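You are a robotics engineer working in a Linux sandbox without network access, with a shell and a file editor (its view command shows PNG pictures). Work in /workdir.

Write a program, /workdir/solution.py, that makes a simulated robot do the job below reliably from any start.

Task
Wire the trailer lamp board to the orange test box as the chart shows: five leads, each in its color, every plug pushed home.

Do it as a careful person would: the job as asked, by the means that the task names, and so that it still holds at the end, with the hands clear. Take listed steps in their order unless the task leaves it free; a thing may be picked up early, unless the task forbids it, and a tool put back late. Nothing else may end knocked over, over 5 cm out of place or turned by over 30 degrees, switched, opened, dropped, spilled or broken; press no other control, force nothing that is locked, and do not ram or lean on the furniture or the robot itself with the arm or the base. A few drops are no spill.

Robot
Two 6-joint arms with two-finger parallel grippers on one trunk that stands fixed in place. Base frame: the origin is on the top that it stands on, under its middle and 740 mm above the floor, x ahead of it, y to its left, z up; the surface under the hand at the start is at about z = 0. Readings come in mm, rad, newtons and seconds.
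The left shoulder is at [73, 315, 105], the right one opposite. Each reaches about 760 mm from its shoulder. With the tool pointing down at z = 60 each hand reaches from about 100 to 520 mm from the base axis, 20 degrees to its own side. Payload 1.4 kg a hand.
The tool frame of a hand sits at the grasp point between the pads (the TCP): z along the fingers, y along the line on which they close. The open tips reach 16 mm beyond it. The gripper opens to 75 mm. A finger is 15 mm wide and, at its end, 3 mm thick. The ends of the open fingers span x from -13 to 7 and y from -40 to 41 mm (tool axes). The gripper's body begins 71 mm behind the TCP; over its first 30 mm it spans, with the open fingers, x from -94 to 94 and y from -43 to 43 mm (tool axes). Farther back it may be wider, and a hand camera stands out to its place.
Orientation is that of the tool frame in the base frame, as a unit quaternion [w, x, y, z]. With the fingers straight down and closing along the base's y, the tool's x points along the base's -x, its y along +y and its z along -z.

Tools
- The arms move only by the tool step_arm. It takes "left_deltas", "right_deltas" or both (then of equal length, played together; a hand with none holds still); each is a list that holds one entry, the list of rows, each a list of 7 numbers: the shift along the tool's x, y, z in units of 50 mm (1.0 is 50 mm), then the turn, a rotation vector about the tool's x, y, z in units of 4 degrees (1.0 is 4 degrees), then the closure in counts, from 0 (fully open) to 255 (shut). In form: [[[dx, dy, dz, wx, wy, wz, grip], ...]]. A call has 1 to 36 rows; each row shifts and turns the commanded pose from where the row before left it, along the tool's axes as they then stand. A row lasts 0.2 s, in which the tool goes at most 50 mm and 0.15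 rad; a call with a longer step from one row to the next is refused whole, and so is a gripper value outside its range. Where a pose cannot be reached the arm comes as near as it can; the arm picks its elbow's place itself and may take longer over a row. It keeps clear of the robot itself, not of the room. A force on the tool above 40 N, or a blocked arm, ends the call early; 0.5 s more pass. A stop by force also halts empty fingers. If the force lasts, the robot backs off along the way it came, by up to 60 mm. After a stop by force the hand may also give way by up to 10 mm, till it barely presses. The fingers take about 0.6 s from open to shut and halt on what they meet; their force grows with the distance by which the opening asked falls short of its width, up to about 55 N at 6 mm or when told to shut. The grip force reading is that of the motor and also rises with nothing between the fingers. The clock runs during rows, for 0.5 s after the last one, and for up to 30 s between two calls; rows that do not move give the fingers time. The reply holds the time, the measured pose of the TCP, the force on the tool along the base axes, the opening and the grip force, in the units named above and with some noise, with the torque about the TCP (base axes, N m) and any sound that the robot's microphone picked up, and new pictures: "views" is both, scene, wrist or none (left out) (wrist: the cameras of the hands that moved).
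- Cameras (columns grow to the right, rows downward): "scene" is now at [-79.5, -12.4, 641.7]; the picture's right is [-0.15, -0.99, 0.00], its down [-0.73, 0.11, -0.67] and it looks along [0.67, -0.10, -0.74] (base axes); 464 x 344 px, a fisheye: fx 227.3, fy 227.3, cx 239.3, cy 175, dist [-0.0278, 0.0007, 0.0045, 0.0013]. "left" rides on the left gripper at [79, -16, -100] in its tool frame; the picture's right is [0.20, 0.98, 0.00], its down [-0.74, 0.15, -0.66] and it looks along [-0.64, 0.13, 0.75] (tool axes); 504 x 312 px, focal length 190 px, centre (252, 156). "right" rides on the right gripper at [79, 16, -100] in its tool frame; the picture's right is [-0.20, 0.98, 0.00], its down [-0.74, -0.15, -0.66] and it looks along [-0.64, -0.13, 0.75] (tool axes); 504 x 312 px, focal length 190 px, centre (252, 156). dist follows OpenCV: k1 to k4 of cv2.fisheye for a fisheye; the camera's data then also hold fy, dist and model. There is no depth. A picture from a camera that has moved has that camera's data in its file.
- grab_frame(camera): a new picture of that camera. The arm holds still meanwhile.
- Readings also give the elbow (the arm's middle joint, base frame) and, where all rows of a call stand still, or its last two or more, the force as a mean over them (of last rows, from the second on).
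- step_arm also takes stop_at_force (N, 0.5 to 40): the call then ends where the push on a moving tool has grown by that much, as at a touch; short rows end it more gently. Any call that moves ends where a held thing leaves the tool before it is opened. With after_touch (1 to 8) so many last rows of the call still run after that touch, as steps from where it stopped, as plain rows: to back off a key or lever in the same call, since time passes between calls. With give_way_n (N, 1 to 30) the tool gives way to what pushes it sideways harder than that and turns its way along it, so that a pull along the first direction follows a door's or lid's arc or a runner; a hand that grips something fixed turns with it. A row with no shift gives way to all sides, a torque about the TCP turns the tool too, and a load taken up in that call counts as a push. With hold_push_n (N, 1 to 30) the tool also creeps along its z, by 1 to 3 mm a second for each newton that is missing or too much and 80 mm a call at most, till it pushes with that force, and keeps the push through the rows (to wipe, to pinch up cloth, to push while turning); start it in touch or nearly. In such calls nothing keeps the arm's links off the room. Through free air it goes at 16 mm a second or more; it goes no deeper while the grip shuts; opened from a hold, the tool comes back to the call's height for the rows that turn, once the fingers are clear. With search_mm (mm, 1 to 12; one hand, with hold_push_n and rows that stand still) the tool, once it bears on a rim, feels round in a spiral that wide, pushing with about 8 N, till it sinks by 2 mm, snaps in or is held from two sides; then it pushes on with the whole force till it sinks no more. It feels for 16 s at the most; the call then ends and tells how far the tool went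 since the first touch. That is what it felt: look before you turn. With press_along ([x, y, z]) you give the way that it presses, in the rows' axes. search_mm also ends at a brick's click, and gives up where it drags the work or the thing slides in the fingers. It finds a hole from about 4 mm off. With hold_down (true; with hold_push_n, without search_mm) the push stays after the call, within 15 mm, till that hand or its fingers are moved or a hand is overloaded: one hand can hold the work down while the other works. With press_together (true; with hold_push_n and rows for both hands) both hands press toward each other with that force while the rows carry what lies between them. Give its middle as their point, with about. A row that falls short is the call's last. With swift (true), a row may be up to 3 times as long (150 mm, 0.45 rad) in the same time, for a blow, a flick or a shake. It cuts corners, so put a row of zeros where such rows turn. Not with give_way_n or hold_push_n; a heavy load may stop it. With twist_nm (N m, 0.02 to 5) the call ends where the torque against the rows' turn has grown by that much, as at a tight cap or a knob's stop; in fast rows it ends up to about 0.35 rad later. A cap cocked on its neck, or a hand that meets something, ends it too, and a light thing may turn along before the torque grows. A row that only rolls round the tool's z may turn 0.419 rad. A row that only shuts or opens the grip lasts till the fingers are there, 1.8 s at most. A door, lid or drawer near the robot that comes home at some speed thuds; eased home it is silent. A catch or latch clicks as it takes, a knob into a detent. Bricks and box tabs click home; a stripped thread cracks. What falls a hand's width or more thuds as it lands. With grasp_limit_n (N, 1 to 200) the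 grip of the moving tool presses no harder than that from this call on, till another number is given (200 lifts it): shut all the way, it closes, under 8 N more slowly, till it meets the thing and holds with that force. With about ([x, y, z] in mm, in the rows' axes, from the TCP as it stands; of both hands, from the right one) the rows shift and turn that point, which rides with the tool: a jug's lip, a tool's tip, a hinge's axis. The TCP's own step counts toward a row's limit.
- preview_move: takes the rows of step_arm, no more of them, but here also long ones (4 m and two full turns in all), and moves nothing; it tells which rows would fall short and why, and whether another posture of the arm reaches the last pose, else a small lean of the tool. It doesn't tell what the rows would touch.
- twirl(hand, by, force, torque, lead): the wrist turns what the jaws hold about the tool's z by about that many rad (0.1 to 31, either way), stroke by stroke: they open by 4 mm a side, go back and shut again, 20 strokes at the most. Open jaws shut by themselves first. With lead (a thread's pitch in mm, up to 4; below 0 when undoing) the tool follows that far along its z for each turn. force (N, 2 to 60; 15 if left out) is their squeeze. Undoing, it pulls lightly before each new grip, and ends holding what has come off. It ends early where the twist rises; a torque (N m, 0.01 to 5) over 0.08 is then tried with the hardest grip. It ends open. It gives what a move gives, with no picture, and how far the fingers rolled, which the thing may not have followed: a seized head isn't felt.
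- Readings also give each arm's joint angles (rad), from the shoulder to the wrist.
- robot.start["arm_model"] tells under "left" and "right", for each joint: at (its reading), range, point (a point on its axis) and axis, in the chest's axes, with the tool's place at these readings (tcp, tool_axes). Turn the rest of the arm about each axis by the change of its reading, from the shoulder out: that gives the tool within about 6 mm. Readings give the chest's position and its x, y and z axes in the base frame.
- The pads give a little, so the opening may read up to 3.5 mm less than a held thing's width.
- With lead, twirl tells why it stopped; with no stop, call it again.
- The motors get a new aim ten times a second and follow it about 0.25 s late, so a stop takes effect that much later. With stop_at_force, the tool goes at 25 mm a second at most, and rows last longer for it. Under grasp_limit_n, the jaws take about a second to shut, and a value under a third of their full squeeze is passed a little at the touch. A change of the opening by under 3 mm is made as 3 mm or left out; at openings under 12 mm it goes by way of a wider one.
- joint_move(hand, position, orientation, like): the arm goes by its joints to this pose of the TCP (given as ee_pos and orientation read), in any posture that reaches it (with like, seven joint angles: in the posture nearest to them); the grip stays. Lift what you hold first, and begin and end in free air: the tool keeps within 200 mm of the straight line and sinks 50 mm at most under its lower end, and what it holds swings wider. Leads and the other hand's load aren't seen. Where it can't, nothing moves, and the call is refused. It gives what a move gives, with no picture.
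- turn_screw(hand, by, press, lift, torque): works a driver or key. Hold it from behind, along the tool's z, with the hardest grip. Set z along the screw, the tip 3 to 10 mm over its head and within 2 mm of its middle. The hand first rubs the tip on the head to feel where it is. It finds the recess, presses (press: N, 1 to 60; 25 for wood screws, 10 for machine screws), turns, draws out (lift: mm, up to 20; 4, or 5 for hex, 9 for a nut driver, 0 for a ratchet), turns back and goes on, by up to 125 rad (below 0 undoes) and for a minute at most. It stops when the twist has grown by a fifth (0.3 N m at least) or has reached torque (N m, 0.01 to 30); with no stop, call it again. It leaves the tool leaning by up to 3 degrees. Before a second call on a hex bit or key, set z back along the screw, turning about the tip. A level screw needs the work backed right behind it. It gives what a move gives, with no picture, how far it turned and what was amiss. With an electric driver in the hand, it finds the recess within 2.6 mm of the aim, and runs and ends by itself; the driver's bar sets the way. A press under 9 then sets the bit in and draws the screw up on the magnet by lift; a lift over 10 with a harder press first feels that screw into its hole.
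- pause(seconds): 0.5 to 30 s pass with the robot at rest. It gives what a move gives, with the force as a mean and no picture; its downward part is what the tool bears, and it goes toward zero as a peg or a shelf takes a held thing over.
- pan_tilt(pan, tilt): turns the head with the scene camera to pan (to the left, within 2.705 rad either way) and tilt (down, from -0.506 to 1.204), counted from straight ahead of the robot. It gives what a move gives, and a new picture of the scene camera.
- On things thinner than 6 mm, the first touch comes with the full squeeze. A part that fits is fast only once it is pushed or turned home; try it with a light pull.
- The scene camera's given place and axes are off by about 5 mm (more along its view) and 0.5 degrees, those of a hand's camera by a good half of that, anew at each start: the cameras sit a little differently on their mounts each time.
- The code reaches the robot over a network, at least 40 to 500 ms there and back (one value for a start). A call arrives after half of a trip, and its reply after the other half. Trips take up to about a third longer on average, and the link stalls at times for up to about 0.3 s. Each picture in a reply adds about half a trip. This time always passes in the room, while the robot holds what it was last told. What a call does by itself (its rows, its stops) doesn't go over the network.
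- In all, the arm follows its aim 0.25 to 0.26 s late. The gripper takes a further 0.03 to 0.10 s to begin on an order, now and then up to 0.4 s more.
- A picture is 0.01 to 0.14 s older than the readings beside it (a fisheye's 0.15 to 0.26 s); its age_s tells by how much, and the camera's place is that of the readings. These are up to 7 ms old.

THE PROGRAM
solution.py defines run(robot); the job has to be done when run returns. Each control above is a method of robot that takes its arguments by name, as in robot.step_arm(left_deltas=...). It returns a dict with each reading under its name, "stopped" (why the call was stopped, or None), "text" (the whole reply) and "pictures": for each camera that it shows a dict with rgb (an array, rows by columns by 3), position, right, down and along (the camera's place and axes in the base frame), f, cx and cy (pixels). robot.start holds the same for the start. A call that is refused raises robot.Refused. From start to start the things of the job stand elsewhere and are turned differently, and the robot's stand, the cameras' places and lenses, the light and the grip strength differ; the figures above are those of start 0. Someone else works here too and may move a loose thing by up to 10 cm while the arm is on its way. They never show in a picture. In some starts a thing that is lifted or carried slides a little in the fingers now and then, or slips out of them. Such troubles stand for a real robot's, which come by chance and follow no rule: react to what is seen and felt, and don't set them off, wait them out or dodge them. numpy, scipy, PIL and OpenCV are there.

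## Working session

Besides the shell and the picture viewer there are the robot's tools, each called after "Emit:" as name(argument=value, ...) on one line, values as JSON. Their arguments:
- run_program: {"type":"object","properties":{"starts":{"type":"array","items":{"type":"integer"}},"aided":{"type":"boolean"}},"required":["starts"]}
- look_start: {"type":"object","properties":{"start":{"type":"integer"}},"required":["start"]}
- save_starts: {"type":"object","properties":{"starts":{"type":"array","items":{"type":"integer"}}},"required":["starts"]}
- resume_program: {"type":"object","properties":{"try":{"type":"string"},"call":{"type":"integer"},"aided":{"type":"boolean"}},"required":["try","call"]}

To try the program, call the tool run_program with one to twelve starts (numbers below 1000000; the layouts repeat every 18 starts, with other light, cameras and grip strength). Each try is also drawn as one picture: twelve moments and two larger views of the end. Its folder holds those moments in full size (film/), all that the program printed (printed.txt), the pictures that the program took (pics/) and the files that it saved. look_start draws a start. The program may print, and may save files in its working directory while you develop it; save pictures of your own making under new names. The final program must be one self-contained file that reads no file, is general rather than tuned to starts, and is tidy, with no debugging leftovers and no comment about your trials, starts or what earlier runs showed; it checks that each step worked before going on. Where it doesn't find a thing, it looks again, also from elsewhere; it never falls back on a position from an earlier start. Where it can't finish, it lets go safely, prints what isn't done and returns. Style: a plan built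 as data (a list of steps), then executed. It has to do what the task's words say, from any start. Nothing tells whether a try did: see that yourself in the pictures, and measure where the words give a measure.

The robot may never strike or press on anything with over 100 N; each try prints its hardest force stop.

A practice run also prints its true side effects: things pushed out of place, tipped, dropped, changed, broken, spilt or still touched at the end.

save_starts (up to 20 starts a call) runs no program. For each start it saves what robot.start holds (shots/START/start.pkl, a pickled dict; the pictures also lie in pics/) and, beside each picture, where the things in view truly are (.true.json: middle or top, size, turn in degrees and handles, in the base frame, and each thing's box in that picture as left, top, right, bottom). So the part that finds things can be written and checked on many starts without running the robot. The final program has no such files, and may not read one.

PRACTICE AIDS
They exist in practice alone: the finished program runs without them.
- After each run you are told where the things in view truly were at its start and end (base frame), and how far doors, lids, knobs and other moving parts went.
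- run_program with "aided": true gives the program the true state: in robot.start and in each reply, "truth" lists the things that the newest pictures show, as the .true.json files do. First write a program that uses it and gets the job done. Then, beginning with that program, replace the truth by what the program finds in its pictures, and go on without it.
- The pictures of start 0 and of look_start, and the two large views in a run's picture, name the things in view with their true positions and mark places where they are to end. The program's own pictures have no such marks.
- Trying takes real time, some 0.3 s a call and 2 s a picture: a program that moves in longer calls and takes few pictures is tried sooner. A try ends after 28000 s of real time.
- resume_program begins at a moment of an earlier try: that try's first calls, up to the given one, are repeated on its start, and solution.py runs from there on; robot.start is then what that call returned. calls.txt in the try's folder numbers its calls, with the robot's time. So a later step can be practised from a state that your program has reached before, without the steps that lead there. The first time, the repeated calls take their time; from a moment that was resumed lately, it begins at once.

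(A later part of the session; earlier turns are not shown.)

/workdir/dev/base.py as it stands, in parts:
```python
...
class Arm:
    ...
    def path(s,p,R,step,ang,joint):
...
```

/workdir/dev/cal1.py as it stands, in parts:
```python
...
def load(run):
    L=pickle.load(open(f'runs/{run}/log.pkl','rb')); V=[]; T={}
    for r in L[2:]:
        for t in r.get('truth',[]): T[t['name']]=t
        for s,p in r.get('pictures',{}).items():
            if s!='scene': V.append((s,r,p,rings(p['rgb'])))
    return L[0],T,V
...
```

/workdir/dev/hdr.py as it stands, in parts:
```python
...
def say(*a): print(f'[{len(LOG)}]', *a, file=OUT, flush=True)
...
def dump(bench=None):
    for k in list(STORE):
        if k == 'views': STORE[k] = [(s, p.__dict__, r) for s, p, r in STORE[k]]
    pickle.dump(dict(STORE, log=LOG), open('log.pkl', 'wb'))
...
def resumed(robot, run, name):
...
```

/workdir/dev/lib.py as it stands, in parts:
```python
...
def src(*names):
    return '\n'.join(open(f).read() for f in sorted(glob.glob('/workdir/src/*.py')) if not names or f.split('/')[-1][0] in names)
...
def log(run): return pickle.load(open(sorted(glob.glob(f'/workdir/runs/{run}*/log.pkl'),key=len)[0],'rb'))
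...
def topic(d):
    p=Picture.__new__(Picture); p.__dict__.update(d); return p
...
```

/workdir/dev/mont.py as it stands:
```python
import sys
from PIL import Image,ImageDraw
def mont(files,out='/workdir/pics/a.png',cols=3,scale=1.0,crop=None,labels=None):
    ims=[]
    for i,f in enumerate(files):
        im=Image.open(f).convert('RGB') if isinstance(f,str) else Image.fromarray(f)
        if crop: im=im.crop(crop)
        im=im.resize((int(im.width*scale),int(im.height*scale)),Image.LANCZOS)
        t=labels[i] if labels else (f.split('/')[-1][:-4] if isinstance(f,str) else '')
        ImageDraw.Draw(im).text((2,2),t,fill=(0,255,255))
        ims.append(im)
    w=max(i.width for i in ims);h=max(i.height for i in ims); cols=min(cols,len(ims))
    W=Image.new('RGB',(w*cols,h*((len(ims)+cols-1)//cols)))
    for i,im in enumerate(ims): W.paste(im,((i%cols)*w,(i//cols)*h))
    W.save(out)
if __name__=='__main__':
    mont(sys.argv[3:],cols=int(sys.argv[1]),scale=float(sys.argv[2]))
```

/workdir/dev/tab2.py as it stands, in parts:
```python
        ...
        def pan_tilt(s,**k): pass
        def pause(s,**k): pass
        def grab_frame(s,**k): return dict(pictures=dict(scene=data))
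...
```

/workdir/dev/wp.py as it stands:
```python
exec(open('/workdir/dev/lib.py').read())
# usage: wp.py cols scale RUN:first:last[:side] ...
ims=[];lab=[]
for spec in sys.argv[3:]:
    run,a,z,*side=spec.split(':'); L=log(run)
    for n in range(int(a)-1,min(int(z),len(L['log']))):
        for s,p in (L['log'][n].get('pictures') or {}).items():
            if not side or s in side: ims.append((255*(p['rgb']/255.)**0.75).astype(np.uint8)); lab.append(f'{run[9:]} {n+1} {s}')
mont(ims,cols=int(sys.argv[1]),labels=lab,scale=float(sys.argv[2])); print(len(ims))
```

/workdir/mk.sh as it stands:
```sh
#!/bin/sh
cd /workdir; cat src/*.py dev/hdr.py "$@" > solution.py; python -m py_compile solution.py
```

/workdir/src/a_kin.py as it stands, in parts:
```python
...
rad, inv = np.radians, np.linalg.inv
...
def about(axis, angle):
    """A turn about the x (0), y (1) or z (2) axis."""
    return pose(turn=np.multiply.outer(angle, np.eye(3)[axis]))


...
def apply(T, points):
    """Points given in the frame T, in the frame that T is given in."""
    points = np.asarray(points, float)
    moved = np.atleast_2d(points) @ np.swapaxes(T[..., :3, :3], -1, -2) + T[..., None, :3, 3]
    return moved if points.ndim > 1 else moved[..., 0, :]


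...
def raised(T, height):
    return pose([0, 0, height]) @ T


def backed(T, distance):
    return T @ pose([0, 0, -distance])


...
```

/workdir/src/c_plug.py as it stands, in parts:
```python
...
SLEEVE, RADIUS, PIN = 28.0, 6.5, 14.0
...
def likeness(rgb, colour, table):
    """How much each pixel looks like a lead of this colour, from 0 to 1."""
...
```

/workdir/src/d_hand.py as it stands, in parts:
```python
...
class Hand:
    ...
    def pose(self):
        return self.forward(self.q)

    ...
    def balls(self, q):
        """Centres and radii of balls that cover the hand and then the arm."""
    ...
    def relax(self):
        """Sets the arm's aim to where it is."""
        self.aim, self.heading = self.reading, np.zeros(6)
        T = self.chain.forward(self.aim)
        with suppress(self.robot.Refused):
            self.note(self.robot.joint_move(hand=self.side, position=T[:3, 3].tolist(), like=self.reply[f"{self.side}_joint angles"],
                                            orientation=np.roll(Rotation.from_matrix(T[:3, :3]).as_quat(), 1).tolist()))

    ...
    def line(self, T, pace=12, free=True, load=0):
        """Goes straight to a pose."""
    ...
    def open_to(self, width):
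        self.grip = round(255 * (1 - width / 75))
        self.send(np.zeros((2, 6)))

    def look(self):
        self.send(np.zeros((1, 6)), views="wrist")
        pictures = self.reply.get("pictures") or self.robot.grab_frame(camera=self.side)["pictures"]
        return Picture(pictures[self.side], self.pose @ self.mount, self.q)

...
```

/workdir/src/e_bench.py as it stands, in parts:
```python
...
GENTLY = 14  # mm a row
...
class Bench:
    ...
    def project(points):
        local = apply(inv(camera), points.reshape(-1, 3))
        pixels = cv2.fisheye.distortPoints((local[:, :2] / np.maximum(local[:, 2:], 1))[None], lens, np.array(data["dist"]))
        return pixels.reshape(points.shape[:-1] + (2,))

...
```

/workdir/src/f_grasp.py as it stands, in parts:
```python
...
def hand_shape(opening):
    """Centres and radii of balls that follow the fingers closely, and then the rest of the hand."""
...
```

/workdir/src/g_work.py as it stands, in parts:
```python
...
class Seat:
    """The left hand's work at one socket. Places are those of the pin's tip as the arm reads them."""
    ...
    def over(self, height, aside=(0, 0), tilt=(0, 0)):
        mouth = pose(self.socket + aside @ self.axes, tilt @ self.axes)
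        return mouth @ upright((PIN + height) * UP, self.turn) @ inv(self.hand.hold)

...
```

```bash
cd /workdir; cat > dev/hk.py <<'E'
exec(open('/workdir/dev/lib.py').read()); exec(src())
import re,os
out=[]
for d in sorted(glob.glob('/workdir/runs/03[7-9]_start*')+glob.glob('/workdir/runs/043_start*')):
    run=d.split('/')[-1]
    if not os.path.exists(d+'/log.pkl'): continue
    L=pickle.load(open(d+'/log.pkl','rb')); st=sorted(int(f.split('/s')[-1][:-4]) for f in glob.glob(d+'/s*.pkl'))
    for x in L.get('notes',[]):
        if x['tag']=='after':
            n=x['n']; r=L['log'][n+1]
            if not r.get('pictures'): continue
            s=pickle.load(open(f'{d}/s{max(k for k in st if k<n)}.pkl','rb'))
            out.append(dict(run=run,n=n,a=x['pic'],b=r['pictures']['left']['rgb'],colours={c for _,_,c in s['plugged']}|{s['colour']},table=s['hands'][0]['table'],mount=s['hands'][0]['mount']))
pickle.dump(out,open('/workdir/pics/leaves.pkl','wb')); print(len(out))
E
python dev/hk.py; cat > dev/hk2.py <<'E'
exec(open('/workdir/dev/lib.py').read()); exec(src())
H=pickle.load(open('/workdir/pics/leaves.pkl','rb'))
def thin(rgb,c,t):
    return cv2.morphologyEx(likeness(rgb,c,t),cv2.MORPH_TOPHAT,np.ones((13,13)))>0.4
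for h in H:
    p=topic(h['a']); balls,radii=hand_shape(28); balls,radii=balls[:120],radii[:120]
    u=p.project(balls,h['mount']); z=apply(inv(h['mount']),balls)[:,2]; m=np.zeros(p.rgb.shape[:2],np.uint8)
    for c,r in zip(u,(radii+12)*p.f/z): cv2.circle(m,tuple(map(int,c)),int(r),1,-1)
    h['m']=m; best=(0,'')
    for c in h['colours']:
        a,b=thin(p.rgb,c,h['table']),thin(h['b'],c,h['table'])
        both=cv2.dilate(a.astype(np.uint8),np.ones((9,9)))&b&m
        best=max(best,(both.sum(),c))
    h['f'],h['c']=best
for c in ('white',): print('white',sum(h['c']==c and h['f']>60 for h in H))
H=[h for h in H if h['c']!='white']
H.sort(key=lambda h:-int(h['f'])); print([(int(h['f']),h['run'][9:]) for h in H[:40]])
ims=[];lab=[]
for h in H[:12]:
    for im in (h['a']['rgb'],h['b']):
        im=im.copy(); im[cv2.morphologyEx(h['m'],cv2.MORPH_GRADIENT,np.ones((2,2)))>0]=(255,0,255); ims.append(im[40:290,110:410]); lab.append(f"{h['run'][9:]} {h['n']} {h['c']} {h['f']}")
mont(ims,cols=6,labels=lab,scale=0.85)
E
python dev/hk2.py
```

```text
478
white 241
[(802, '112'), (704, '44'), (690, '123'), (669, '37'), (620, '123'), (591, '131'), (589, '37'), (562, '121'), (451, '105'), (449, '44'), (449, '112'), (439, '44'), (421, '123'), (407, '105'), (378, '117'), (374, '117'), (359, '36'), (346, '116'), (345, '123'), (339, '105'), (315, '132'), (294, '123'), (293, '106'), (293, '114'), (287, '105'), (281, '106'), (280, '121'), (278, '105'), (276, '53'), (276, '128'), (275, '44'), (274, '107'), (272, '44'), (240, '130'), (238, '44'), (236, '105'), (236, '135'), (225, '119'), (223, '134'), (218, '134')]
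```

View /workdir/pics/a.png

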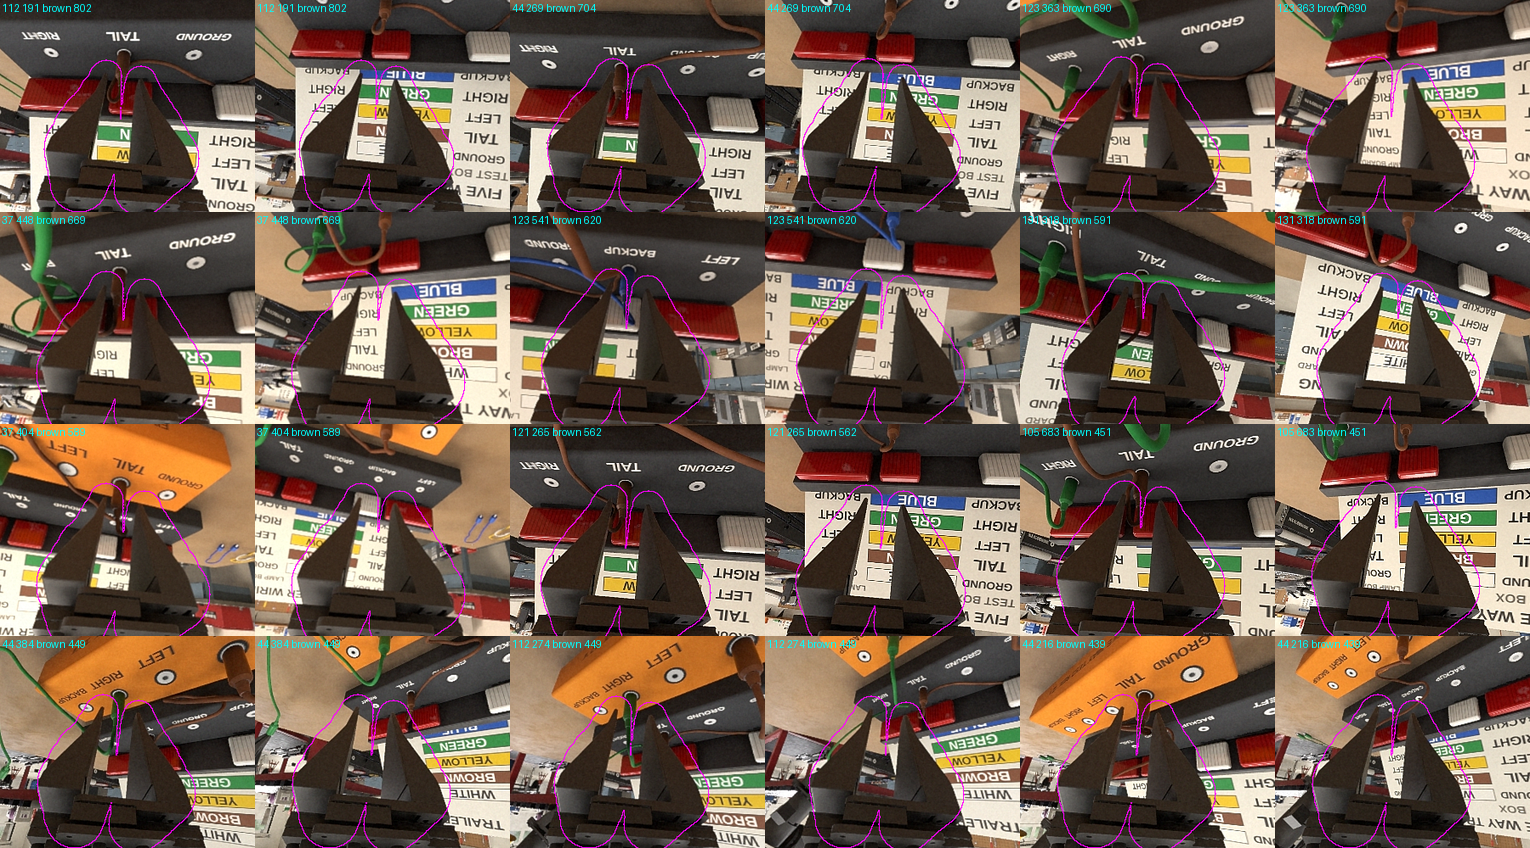

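```bash
cd /workdir; cat > dev/k5.py <<'E'
def run(robot):
    try:
        b = resumed(robot, '039_start119', 's731')
        h = b.left; h.q = h.reading; h.relax()
        seat = Seat(b, b.board, 2); seat.socket = seat.place - [0.5, -0.2, -16.4]
        d = (h.pose @ h.hold)[:3, 0]; seat.turn = np.arctan2(-d[1], -d[0])
        leave = seat.over(seat.top - PIN); hold = h.hold; h.hold = h.kind = None
        def tell(tag):
            h.look(); say(tag, h.pose[:3, 3], np.array(h.reply['left_ft_force']), [(t['name'], t['centre']) for t in h.reply['truth'] if 'box' in t['name'] or 'yellow test' in t['name']])
        exec(open('/workdir/dev/exp.py').read(), dict(globals(), **locals()))
    except Exception: print(traceback.format_exc())
    finally: dump()
E
cat > dev/exp.py <<'E'
tell('start'); h.open_to(28); tell('open'); h.line(backed(h.pose, 30)); tell('back'); h.line(leave, pace=GENTLY); tell('up')
b.robot.pan_tilt(pan=0.3, tilt=0.75); b.robot.pause(seconds=0.5); b.robot.grab_frame(camera='scene')
T = h.pose
for a in (-40, -80):
    h.line(raised(T, -20) @ about(2, rad(a))); tell(a); b.robot.grab_frame(camera='scene')
E
./mk.sh dev/k5.py
```

```text
(no output)
```

Emit:
resume_program(try="039_start119", call=760, aided=true)

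```text
start 119: the program ran to its end; ended at 2050 s after 17 calls; force stops 0; side effects: none; picture: runs/045_start119/film.png
truly, at the start (base frame, mm): white test lead middle [463.0, 633.0, 2.0]; brown test lead middle [412.0, -237.0, 2.0]; brown bullet plug middle [288.0, -266.0, 7.0], turned 111.0 degrees; brown bullet plug middle [299.0, -296.0, 7.0], turned 111.0 degrees; yellow test lead middle [405.0, 475.0, 2.0]; yellow bullet plug middle [293.0, 447.0, 7.0], turned 87.0 degrees; yellow bullet plug middle [291.0, 415.0, 7.0], turned 87.0 degrees; green test lead middle [376.0, -441.0, 2.0]; green bullet plug middle [260.0, -387.0, 7.0], turned 72.0 degrees; blue test lead middle [514.0, 431.0, 2.0]; blue bullet plug middle [386.0, 442.0, 7.0], turned 92.0 degrees; blue bullet plug middle [388.0, 410.0, 7.0], turned 92.0 degrees; trailer lamp board middle [413.0, 98.0, 46.0], turned -90.0 degrees; five way test box middle [270.0, 90.0, 24.0], turned -90.0 degrees; wiring chart middle [594.0, 103.0, 133.0], turned -91.0 degrees
truly, at the end (base frame, mm): white test lead middle [296.0, 102.0, 68.0]; white bullet plug middle [282.0, 190.0, 60.0], turned -104.0 degrees; white bullet plug middle [395.0, 98.0, 51.0], turned -164.0 degrees; brown test lead middle [345.0, 83.0, 53.0]; brown bullet plug middle [395.0, 28.0, 51.0], turned -140.0 degrees; brown bullet plug middle [282.0, 140.0, 60.0], turned 128.0 degrees; yellow test lead middle [410.0, 150.0, 92.0]; yellow bullet plug middle [396.0, 248.0, 51.0], turned 70.0 degrees; green test lead middle [330.0, -26.0, 62.0]; blue test lead middle [514.0, 431.0, 2.0]; blue bullet plug middle [386.0, 442.0, 6.0], turned 92.0 degrees; blue bullet plug middle [388.0, 410.0, 7.0],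 turned 92.0 degrees; trailer lamp board middle [413.0, 98.0, 46.0], turned -90.0 degrees; five way test box middle [270.0, 90.0, 24.0], turned -90.0 degrees; wiring chart middle [594.0, 103.0, 133.0], turned -91.0 degrees
```

```bash
cd /workdir; cat runs/045_start119/out.txt runs/045_start119/printed.txt; python dev/wp.py 3 1 045_start119:1:100; ls runs/045_start119/film
```

```text
[1]    insertion cost 5.0 turn -55.0 outward -31.0 100
[2] start [391.5  97.3  61.9] [-0.5  0.6  0.7] [('yellow test lead', [409.0, 149.0, 88.0]), ('five way test box', [270.0, 90.0, 24.0])]
[4] open [391.4  97.1  62. ] [-0.4  0.   0.1] [('yellow test lead', [410.0, 151.0, 89.0]), ('five way test box', [270.0, 90.0, 24.0])]
[6] back [382.1 108.9  88. ] [-0.9 -0.3 -1.7] [('yellow test lead', [408.0, 153.0, 92.0]), ('five way test box', [270.0, 90.0, 24.0])]
[8] up [390.   96.8 163.8] [-3.8  2.5 -3.9] [('yellow test lead', [410.0, 150.0, 92.0]), ('five way test box', [270.0, 90.0, 24.0])]
[13] -40 [391.1  95.3 140.7] [ 0.7 -1.   0.5] [('yellow test lead', [410.0, 150.0, 92.0]), ('five way test box', [270.0, 90.0, 24.0])]
[16] -80 [390.7  96.  144.4] [ 4.6 -2.7  0.4] [('yellow test lead', [410.0, 150.0, 92.0]), ('five way test box', [270.0, 90.0, 24.0])]
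10
00_0s.png
01_61s.png
02_125s.png
03_212s.png
04_354s.png
05_546s.png
06_887s.png
07_1103s.png
08_1362s.png
09_1680s.png
10_2035s.png
11_2050s.png
```

View /workdir/pics/a.png

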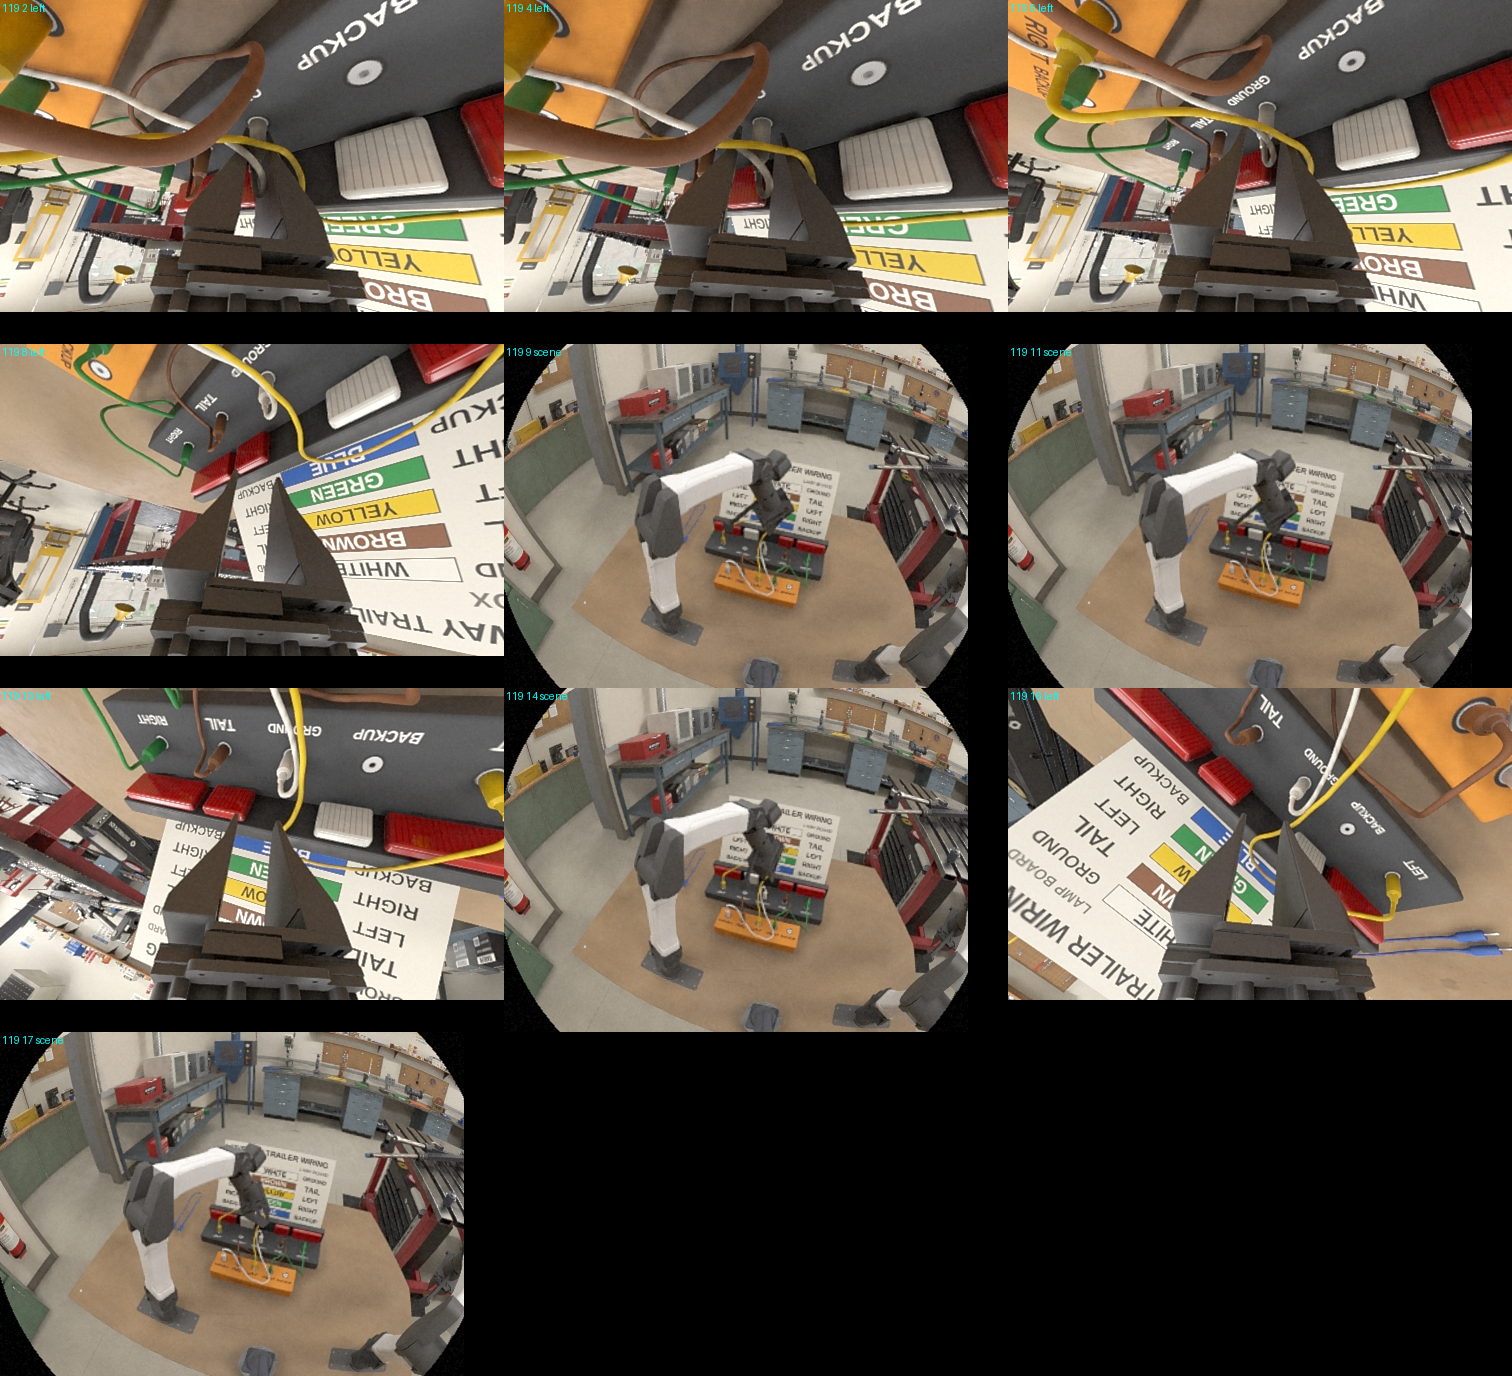

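```bash
cd /workdir; wc -l src/*.py; grep -n '#dev' src/*.py | wc -l; grep -n '#dev' src/*.py; cat mk.sh; cat dev/hdr.py; cat dev/g8.py
```

```text
  141 src/a_kin.py
   99 src/b_pic.py
  143 src/c_plug.py
  157 src/d_hand.py
  375 src/e_bench.py
  229 src/f_grasp.py
  566 src/g_work.py
   73 src/h_run.py
 1783 total
59
src/d_hand.py:102:        LOG[-1].update(aim=self.aim, goal=last, side=self.side, q=self.q, pace=pace, free=free)  #dev
src/d_hand.py:132:            TRACE.append(size(error))  #dev
src/d_hand.py:143:        say('   settle', np.array(TRACE), ''); TRACE.clear()  #dev
src/e_bench.py:84:        self.stats = scores.max(), size(self.sockets() - self.sockets(old)).max(), rings, len(self.seen(picture, 6))  #dev
src/e_bench.py:215:        if changes: say('CHANGES', changes, [p.place * [1, 1, 57.3] for p in self.panels])  #dev
src/e_bench.py:332:    say(np.round(x[:28].reshape(2, 14) * np.r_[[57.3] * 6, 1, 1, 1, [57.3] * 5], 1).tolist(), 'play', np.degrees(x[34:].std()).round(2))  #dev
src/e_bench.py:367:    say('fit', first.mean().round(2), counts)  #dev
src/e_bench.py:374:    say('rings', [sum(map(len, rows.values())) for h, p, rows in views], 'miss', misses.mean().round(2), misses.max().round(1), 'box', bench.box.place * [1, 1, 57.3], 'board', bench.board.place * [1, 1, 57.3], 'table', [(h.table * 100).round() for h in bench.hands])  #dev
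src/e_bench.py:375:    STORE['views'] = [(h.side, p, {k.name: r for k, r in rows.items()}) for h, p, rows in views]  #dev
src/f_grasp.py:123:    given = poses(best[None])[0]; plug = given @ giver.hold; taken = plug @ about(2, best[6]) @ inv(hold)  #dev
src/f_grasp.py:124:    say('   meet', round(np.degrees(angle_of(giver.hold))), 'cost', np.round([-w[1] for w in ways], 1), plug[:3, 3].round(), 'roll', np.degrees(best[6]).round(), 'pin', plug[:3, 2], 'giver', given[:3, 2], 'taker', taken[:3, 2])  #dev
src/f_grasp.py:189:    say('   laying', cost.min().round(1), spot[best, :2].round(), np.degrees(heading[best]).round(), path[-1, best].round(), strip[best].min().round())  #dev
src/f_grasp.py:208:    say('   waiting', cost.min().round(1), position[best[cost.argmin()]].round(), size(cords[best[cost.argmin()]]).round())  #dev
src/f_grasp.py:228:    say('   insertion cost', cost.min().round(1), 'turn', np.degrees(turns[best]).round(), 'outward', np.degrees(outward).round(), heights[max(np.sum(room[:, best] > 0.05) - 1, 0)])  #dev
src/g_work.py:42:    note('look', hand, sight, *[plug for _, plug in found])  #dev
src/g_work.py:58:    say('survey', {c: (float(round(best[c], 2)), bench.last_seen[c][:2].round().tolist()) for c in best})  #dev
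src/g_work.py:83:                else: say('   too awkward', hand.side, kind, cost.round(), plug[:3, 3].round(), plug[:2, 2])  #dev
src/g_work.py:85:            say('found', bench.colour, 'views', count + 1, 'costs', np.sort([way[0] for way in ways])[:4])  #dev
src/g_work.py:87:    say('costs', np.sort([way[0] for way in ways])[:4])  #dev
src/g_work.py:113:            note('cord', hand, PlugSight(picture, bench.colour, hand.table))  #dev
src/g_work.py:119:    STORE.setdefault('cords', []).append((len(LOG), space[shares[0] > 0.4], tally[0][:, shares[0] > 0.4]))  #dev
src/g_work.py:128:    say('   cord', len(cord), shares[0].max(), np.sort([way[0] for way in ways])[:6])  #dev
src/g_work.py:151:    note('hold', hand, sight, plug)  #dev
src/g_work.py:152:    say('   hold', hand.side, 'score', round(score, 2), 'off', (inv(guess) @ plug)[:3, 3], 'angle', np.degrees([angle_of(hand.hold), angle_of(inv(hand.pose) @ plug)]), hand.opening)  #dev
src/g_work.py:165:    say('pick', colour, hand.side, kind, plug[:3, 3], plug[:2, 2], 'angle', np.degrees(angle_of(inv(T) @ plug)).round(), 'tilt', np.degrees(T[2, 1]).round())  #dev
src/g_work.py:176:        note('pick', hand, sight, seen)  #dev
src/g_work.py:177:        say('   seen', round(score, 2), (inv(plug) @ seen)[:3, 3])  #dev
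src/g_work.py:186:    say('   crowd', neighbours(hand, picture, plug).ravel() * 10, aside)  #dev
src/g_work.py:196:        say('   down', 'rise', rise.round(1), 'miss', miss)  #dev
src/g_work.py:204:    say('   closed', hand.opening)  #dev
src/g_work.py:220:        say('   covered', covered.mean(0), room, bench.clearance(hand, q))  #dev
src/g_work.py:225:    peek(bench, 'hoisted', hand)  #dev
src/g_work.py:233:    peek(bench, 'shaken', hand)  #dev
src/g_work.py:244:    peek(bench, 'high', hand)  #dev
src/g_work.py:246:    peek(bench, 'low', hand)  #dev
src/g_work.py:288:    peek(bench, 'pinch', hand); note('cord', hand, hand.sight(bench.colour))  #dev
src/g_work.py:290:    say('   pinched', hand.side, T[:3, 3], hand.opening)  #dev
src/g_work.py:351:            note('take', taker, sights[-1], plug)  #dev
src/g_work.py:352:            say('   seen', round(score, 2), (inv(expected) @ plug)[:3, 3], np.degrees(turn_of(inv(expected) @ plug)))  #dev
src/g_work.py:363:        say('   closed', taker.opening)  #dev
src/g_work.py:430:            note('hover', self.hand, PlugSight(picture, 'blue', self.hand.table), self.hand.pose @ self.hand.hold)  #dev
src/g_work.py:431:            say('   socket', (centre - self.socket)[:2], round(share, 2), len(near))  #dev
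src/g_work.py:437:        say('   faults', faults.max().round(2), 10 * faults.argmax())  #dev
src/g_work.py:446:        say('   sweep', way, blocked * 1)  #dev
src/g_work.py:457:        note('touch', self.hand, PlugSight(picture, 'blue', self.hand.table), self.hand.pose @ self.hand.hold)  #dev
src/g_work.py:458:        say('   sunk', round(depth, 1), 'aside', np.array(aside), 'miss', self.axes @ miss, round(share, 2), np.array(self.hand.reply['left_ft_force']))  #dev
src/g_work.py:485:            say('   pushed', force, np.degrees(tilt), self.hand.seated > before, self.place - self.socket, np.array(self.hand.reply['left_ft_force']))  #dev
src/g_work.py:491:        say('   eased', self.place - self.socket)  #dev
src/g_work.py:501:    peek(bench, 'top', hand)  #dev
src/g_work.py:515:    note('after', hand, hand.sight(colour), upright(seat.socket))  #dev
src/g_work.py:516:    say('   truth', [(t['centre'], t['tilt']) for t in hand.reply.get('truth') or [] if t['name'] == colour + ' bullet plug'])  #dev
src/g_work.py:526:        note('check', bench.left, PlugSight(picture, 'blue', bench.left.table))  #dev
src/g_work.py:547:    note('unplug', hand, sight, plug)  #dev
src/g_work.py:548:    say('   seen', round(score, 2), plug[:3, 3] - seat.socket)  #dev
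src/g_work.py:558:        say('   pulled', force, seat.place - seat.socket, np.array(hand.reply['left_ft_force'])); peek(bench, 'pulled', hand)  #dev
src/h_run.py:56:                say('STEP', colour, state, action.__name__, round(bench.left.reply['time_s'])); save(bench, f's{len(LOG)}')  #dev
src/h_run.py:60:            say('TROUBLE', trouble, '' if isinstance(trouble, Trouble) else traceback.format_exc())  #dev
src/h_run.py:67:    save(bench, 'cal')  #dev
src/h_run.py:73:    say('END', len(bench.plugged), bench.left.reply['time_s'], round(time.process_time()))  #dev
#!/bin/sh
cd /workdir; cat src/*.py dev/hdr.py "$@" > solution.py; python -m py_compile solution.py

import pickle, os, time, traceback
np.set_printoptions(precision=1, suppress=True, linewidth=220)
OUT = open('out.txt', 'w') if 'runs' in os.getcwd() else None
def say(*a): print(f'[{len(LOG)}]', *a, file=OUT, flush=True)
LOG = []; STORE = {}; TRACE = []
class Spy:
    def __init__(s, robot): s.r = robot; s.start = robot.start; s.Refused = robot.Refused; STORE['start'] = robot.start; s.truth = {}
    def __getattr__(s, name):
        def call(**k):
            r = getattr(s.r, name)(**k)
            LOG.append(dict(r, call=name, args={a: b for a, b in k.items() if 'deltas' not in a}))
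            extra = [l for l in r['text'].split('\n') if l and not l.startswith(('left_', 'right_', 'chest', 'head pan', 'time_s', 'stops so far', 'heard: snap')) and 'joints allow' not in l]
            if name in ('step_arm', 'joint_move') and extra: say('   robot:', name, ' | '.join(extra)[:400])
            return r
        return call
def dump(bench=None):
    for k in list(STORE):
        if k == 'views': STORE[k] = [(s, p.__dict__, r) for s, p, r in STORE[k]]
    pickle.dump(dict(STORE, log=LOG), open('log.pkl', 'wb'))
def save(bench, name):
    pickle.dump(dict(n=len(LOG), hands=[{k: getattr(h, k) for k in ('offsets', 'foot', 'q', 'mount', 'aim', 'heading', 'bias', 'grip', 'hold', 'kind', 'table', 'lit', 'seated')} for h in bench.hands], places=[p.place for p in bench.panels], patterns=[p.pattern for p in bench.panels], last_seen=bench.last_seen, edges=bench.edges, colour=bench.colour, plugged=[(bench.panels.index(p), i, c) for (p, i), c in bench.plugged.items()]), open(name + '.pkl', 'wb'))
def restore(bench, path):
    d = pickle.load(open(path, 'rb'))
    for h, s in zip(bench.hands, d['hands']): h.__dict__.update(s)
    for p, s in zip(bench.panels, d['places']): p.place = s
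    for p, s in zip(bench.panels, d['patterns']): p.pattern = s
    bench.edges = d.get('edges')
    bench.last_seen = d.get('last_seen', {}); bench.colour = d.get('colour')
    bench.plugged = {(bench.panels[p], i): c for p, i, c in d.get('plugged', [])}
    if 'seated' not in d['hands'][0]: bench.left.seated = len(bench.plugged)
def note(tag, hand, sight, *plugs):
    p = sight.picture
    STORE.setdefault('notes', []).append(dict(n=len(LOG), tag=tag, side=hand.side, pic=p.__dict__, plugs=plugs, pose=hand.pose, truth=hand.reply.get('truth')))
def resumed(robot, run, name):
    d = f'/workdir/runs/{run}/'
    spy = Spy(robot); now = robot.start; first = pickle.load(open(d + 'log.pkl', 'rb'))['start']
    spy.start = STORE['start'] = first
    relax = Hand.relax; Hand.relax = lambda s: None
    bench = Bench(spy); Hand.relax = relax
    restore(bench, d + name + '.pkl')
    for h in bench.hands: h.note(now)
    return bench
def peek(bench, tag, hand):
    if not bench.robot.start.get('truth'): return
    r = bench.robot.grab_frame(camera='scene'); STORE.setdefault('peeks', []).append((len(LOG), tag, r['pictures']['scene']['rgb']))
    say('   peek', tag, hand.pose[:3, 3].round(), 'lean', np.degrees(np.arccos(-hand.pose[2, 2])).round(), [(list(map(int, t['centre'])), t['tilt']) for t in r.get('truth') or [] if t['name'] == bench.colour + ' bullet plug' or tag == 'pulled' and 'box' in t['name']])
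job = run
def run(robot):
    try: job(Spy(robot))
    except Exception: say(traceback.format_exc())
    finally: dump()
```

```bash
cd /workdir; cat src/a_kin.py src/b_pic.py
```

```text
from contextlib import suppress
from itertools import permutations, product

import cv2
import numpy as np
from scipy.optimize import least_squares, linear_sum_assignment
from scipy.spatial import ConvexHull
from scipy.spatial.transform import Rotation

rad, inv = np.radians, np.linalg.inv
UP = np.array([0.0, 0.0, 1.0])
RANDOM = np.random.default_rng(0)


class Trouble(Exception):
    """A step did not work out."""


# ---------------------------------------------------------------- geometry

def unit(v):
    v = np.asarray(v, float)
    return v / size(v)[..., None]


def pose(position=(0, 0, 0), turn=(0, 0, 0)):
    """A 4x4 pose, or a stack of them, from positions and rotation vectors."""
    position, turn = np.broadcast_arrays(np.asarray(position, float), np.asarray(turn, float))
    T = np.zeros(position.shape[:-1] + (4, 4))
    T[..., :3, :3] = Rotation.from_rotvec(turn.reshape(-1, 3).copy()).as_matrix().reshape(position.shape + (3,))
    T[..., :3, 3] = position
    T[..., 3, 3] = 1
    return T


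def about(axis, angle):
    """A turn about the x (0), y (1) or z (2) axis."""
    return pose(turn=np.multiply.outer(angle, np.eye(3)[axis]))


def frame(position, x, y, z):
    return pose(position, Rotation.from_matrix(np.stack([x, y, z], -1)).as_rotvec())


def turn_of(T):
    return Rotation.from_matrix(T[..., :3, :3]).as_rotvec()


def apply(T, points):
    """Points given in the frame T, in the frame that T is given in."""
    points = np.asarray(points, float)
    moved = np.atleast_2d(points) @ np.swapaxes(T[..., :3, :3], -1, -2) + T[..., None, :3, 3]
    return moved if points.ndim > 1 else moved[..., 0, :]


def size(v):
    return np.linalg.norm(v, axis=-1)


def short(value, need):
    return np.maximum(need - value, 0)


def raised(T, height):
    return pose([0, 0, height]) @ T


def backed(T, distance):
    return T @ pose([0, 0, -distance])


def box_distance(points, low, high):
    beyond = np.maximum(np.asarray(low) - points, points - np.asarray(high))
    return size(np.maximum(beyond, 0)) + np.minimum(beyond.max(-1), 0)


def maximise(score, guess, spread, rounds=10, count=300):
    """Cross-entropy search; score takes a stack of candidates."""
    best, mean, shape = np.array(guess, float), np.array(guess, float), np.diag(np.square(spread))
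    for _ in range(rounds):
        tries = np.vstack([best, RANDOM.multivariate_normal(mean, shape, count)])
        scores = score(tries)
        elite = tries[np.argsort(-scores)[:count // 10]]
        best, shape, mean = elite[0], 0.15 * shape + np.cov(elite.T), elite.mean(0)
    return best, scores.max()


class Chain:
    """Closed-form kinematics of one arm: a yaw, three pitches, a wrist yaw and a roll."""

    JOINTS = [0, 1, 3, 4, 5, 6]

    def __init__(self, start, side):
        model, chest = start["arm_model"][side], np.array(start["chest position"])
        self.at = np.array(model["at"])[self.JOINTS]
        self.limits = np.array(model["range"])[self.JOINTS]
        self.points = np.array(model["point"])[self.JOINTS] + chest
        self.axes = unit(np.array(model["axis"])[self.JOINTS])
        self.rest = frame(model["tcp"] + chest, *model["tool_axes"])
        self.base = self.points[0] * [1, 1, 0]
        wrist = self.points[5] + self.axes[5] * ((self.points[4] - self.points[5]) @ self.axes[5])
        self.wrist = apply(inv(self.rest), wrist)
        outward = np.cross(self.axes[1], UP)
        plane = (np.vstack([self.points[1:4], wrist]) - self.base) @ np.array([UP, outward]).T @ [1, 1j]
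        self.shoulder, self.links = plane[0], np.abs(np.diff(plane))
        angles = self._angles(self.rest)[0]
        self.sense = np.sign(np.diag(self._angles(self.forward(self.at + 0.01 * np.eye(6)))[0] - angles))
        self.zero = self.at - self.sense * angles

    def shifts(self, q):
        """How each link has moved from its place in the arm model."""
        T, links = np.eye(4), []
        for angle, point, axis in zip(np.moveaxis(q - self.at, -1, 0), self.points, self.axes):
            T = T @ pose(point, np.multiply.outer(angle, axis)) @ pose(-point)
            links.append(T)
        return links

    def forward(self, q):
        return self.shifts(q)[-1] @ self.rest

    def _angles(self, T):
        wrist = apply(T, self.wrist) - self.base
        heading = np.arctan2(wrist[..., 1], wrist[..., 0])
        local = about(2, -heading) @ T
        pitch = np.pi - np.arctan2(local[..., 0, 2], -local[..., 2, 2])
        local = about(1, np.pi - pitch) @ local
        swing = np.arcsin(np.clip(local[..., 1, 2], -1, 1))
        roll = np.arctan2(-local[..., 0, 1], -local[..., 0, 0])
        upper, fore, hand = self.links
        span = wrist[..., 2] + 1j * np.hypot(wrist[..., 0], wrist[..., 1]) - self.shoulder - hand * np.exp(1j * pitch)
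        cosine = (np.abs(span) ** 2 - upper ** 2 - fore ** 2) / (2 * upper * fore)
        elbow = np.arccos(np.clip(cosine, -1, 1))
        lift = np.angle(span / (upper + fore * np.exp(1j * elbow)))
        return np.stack([-heading, lift, elbow, pitch - lift - elbow, swing, roll], -1), np.abs(cosine) < 1

    def inverse(self, T, offsets):
        """Joint readings for a tool pose, and their least distance from a limit (below 0: out of reach)."""
        angles, reached = self._angles(T)
        q = self.zero + self.sense * angles - offsets
        room = np.minimum(q - self.limits[:, 0], self.limits[:, 1] - q).min(-1)
        return q, np.where(reached, np.minimum(room, angles[..., 2] - 0.2), -1.0)

# ---------------------------------------------------------------- pictures

COMPASS = about(2, rad(np.arange(0, 360, 10)))[:, :3, 0]


class Picture:
    """A hand camera's picture, with the joint readings and the camera's pose."""

    def __init__(self, data, camera, q=None):
        self.rgb, self.camera, self.q = data["rgb"], camera, q
        self.f, self.centre = data["f"], np.array([data["cx"], data["cy"]])

    def project(self, points, camera=None):
        local = apply(inv(self.camera if camera is None else camera), points)
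        return local[..., :2] / np.maximum(local[..., 2:], 1) * self.f + self.centre

    def on_level(self, pixels, height):
        """Where the lines of sight through these pixels meet a level plane."""
        rays = np.insert((pixels - self.centre) / self.f, 2, 1, -1) @ self.camera[:3, :3].T
        eye = self.camera[:3, 3]
        return eye + rays * (height - eye[2]) / np.minimum(rays[..., 2:], -1e-3)

    def holds(self, pixels, margin=2):
        return np.all((pixels > margin) & (pixels < 2 * self.centre - margin), -1)


def sample(image, pixels):
    """The image's values at an array of places, given as rows by columns by two."""
    return cv2.remap(image.astype(np.float32, copy=False), (pixels - 0.5).astype(np.float32), None, cv2.INTER_CUBIC,
                     borderMode=cv2.BORDER_REPLICATE)


def level_grid(height, low, high, step):
    x, y = np.meshgrid(np.arange(low[0], high[0], step), np.arange(low[1], high[1], step), indexing="ij")
    return np.stack([x, y, np.full(x.shape, height)], -1).astype(float)


def find_rings(picture, height, low, high):
    """Centres of the white rings round empty sockets, on a level plane between two corners."""
    step, half = 0.75, 15
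    grid = level_grid(height, low, high, step)
    pixels = picture.project(grid)
    grey = sample(picture.rgb.min(2), pixels)
    radius = step * np.hypot(*np.mgrid[-half:half + 1, -half:half + 1])
    ring = cv2.GaussianBlur(((radius > 2.2) & (radius < 7.6)).astype(np.float32), (0, 0), 1.3)
    match = np.pad(cv2.matchTemplate(grey, ring, cv2.TM_CCOEFF_NORMED), half)
    contrast = cv2.filter2D(grey, -1, (ring - ring.mean()) / ring.var() / ring.size)
    peaks = (match == cv2.dilate(match, np.ones((15, 15)))) & (match > 0.78) & (contrast > 50) & picture.holds(pixels, 10)
    rings = []
    for i, j in np.argwhere(peaks):
        lines = np.array([match[i - 1:i + 2, j], match[i, j - 1:j + 2]])
        rings.append(grid[i, j] + step * np.r_[(lines @ [1, 0, -1]) / (lines @ [2, -4, 2]), 0])
    return np.reshape(rings, (-1, 3))


def fit_ring(picture, centre):
    """A ring's centre near a guess and at its height, by the outer edge alone, and the share of that edge that shows."""
    grey = picture.rgb.min(2).astype(np.float32)

    def edge(shifts):
        inner, outer = [sample(grey, picture.project(centre + shifts[:, None] * [1, 1, 0] + radius * COMPASS)) for radius in (6.6, 8.5)]
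        return inner - outer

    shift, _ = maximise(lambda shifts: np.sqrt(np.maximum(edge(shifts), 0)).mean(1), np.zeros(3), [3, 3, 1], rounds=9)
    return centre + shift * [1, 1, 0], np.mean(edge(shift[None]) > 30)


def roundness_faults(picture, centre):
    """How clearly something spoils the roundness of a ring along straight lines over it: by the side of the centre, and the distance."""
    grid = np.arange(3, 15)[:, None, None] * COMPASS
    colours = sample(picture.rgb, picture.project(centre + grid))
    odd = np.clip(size(colours - np.median(colours, 1, keepdims=True)) / 30 - 0.5, 0, 1)
    lines = np.abs((grid @ COMPASS.T)[..., None] - np.arange(7)) < 1.6
    return np.tensordot(odd, lines, 2) / lines.sum((0, 1))


FINGER_OUTLINE = np.array([[7.3, 6.0, -5.7], [6.1, 2.7, 14.8], [6.1, 0.3, 15.1], [-5.7, 0.0, 15.3], [-18.7, 0.0, -0.7]])


def place_by_fingers(pictures, mount, opening):
    """The camera's pose on the hand, from the dark outline that the open fingers have in all pictures."""
    grey = np.percentile([p.rgb.max(2) for p in pictures], 75, axis=0).astype(np.float32)
    steps = np.linspace(0, 4, 41)
    outline = np.stack([np.interp(steps, range(5), column) for column in FINGER_OUTLINE.T], -1) + [0, opening / 2, 0]

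    def contrast(shifts):
        total = -size(shifts) ** 2 / 50
        for side in (1, -1):
            pixels = pictures[0].project(outline * [1, side, 1], pose(shifts) @ mount)
            outward = side * unit(np.gradient(pixels, axis=1))[..., ::-1] * [-1, 1]
            total = total + np.mean([sample(grey, pixels + reach * outward) - sample(grey, pixels - reach * outward)
                                     for reach in (0.6, 1.5)], (0, 2))
        return total

    shift, score = maximise(contrast, np.zeros(3), [4, 4, 4], rounds=12, count=500)
    if score < 40:
        raise Trouble("the fingers don't stand out in the pictures")
    return pose(shift) @ mount
```

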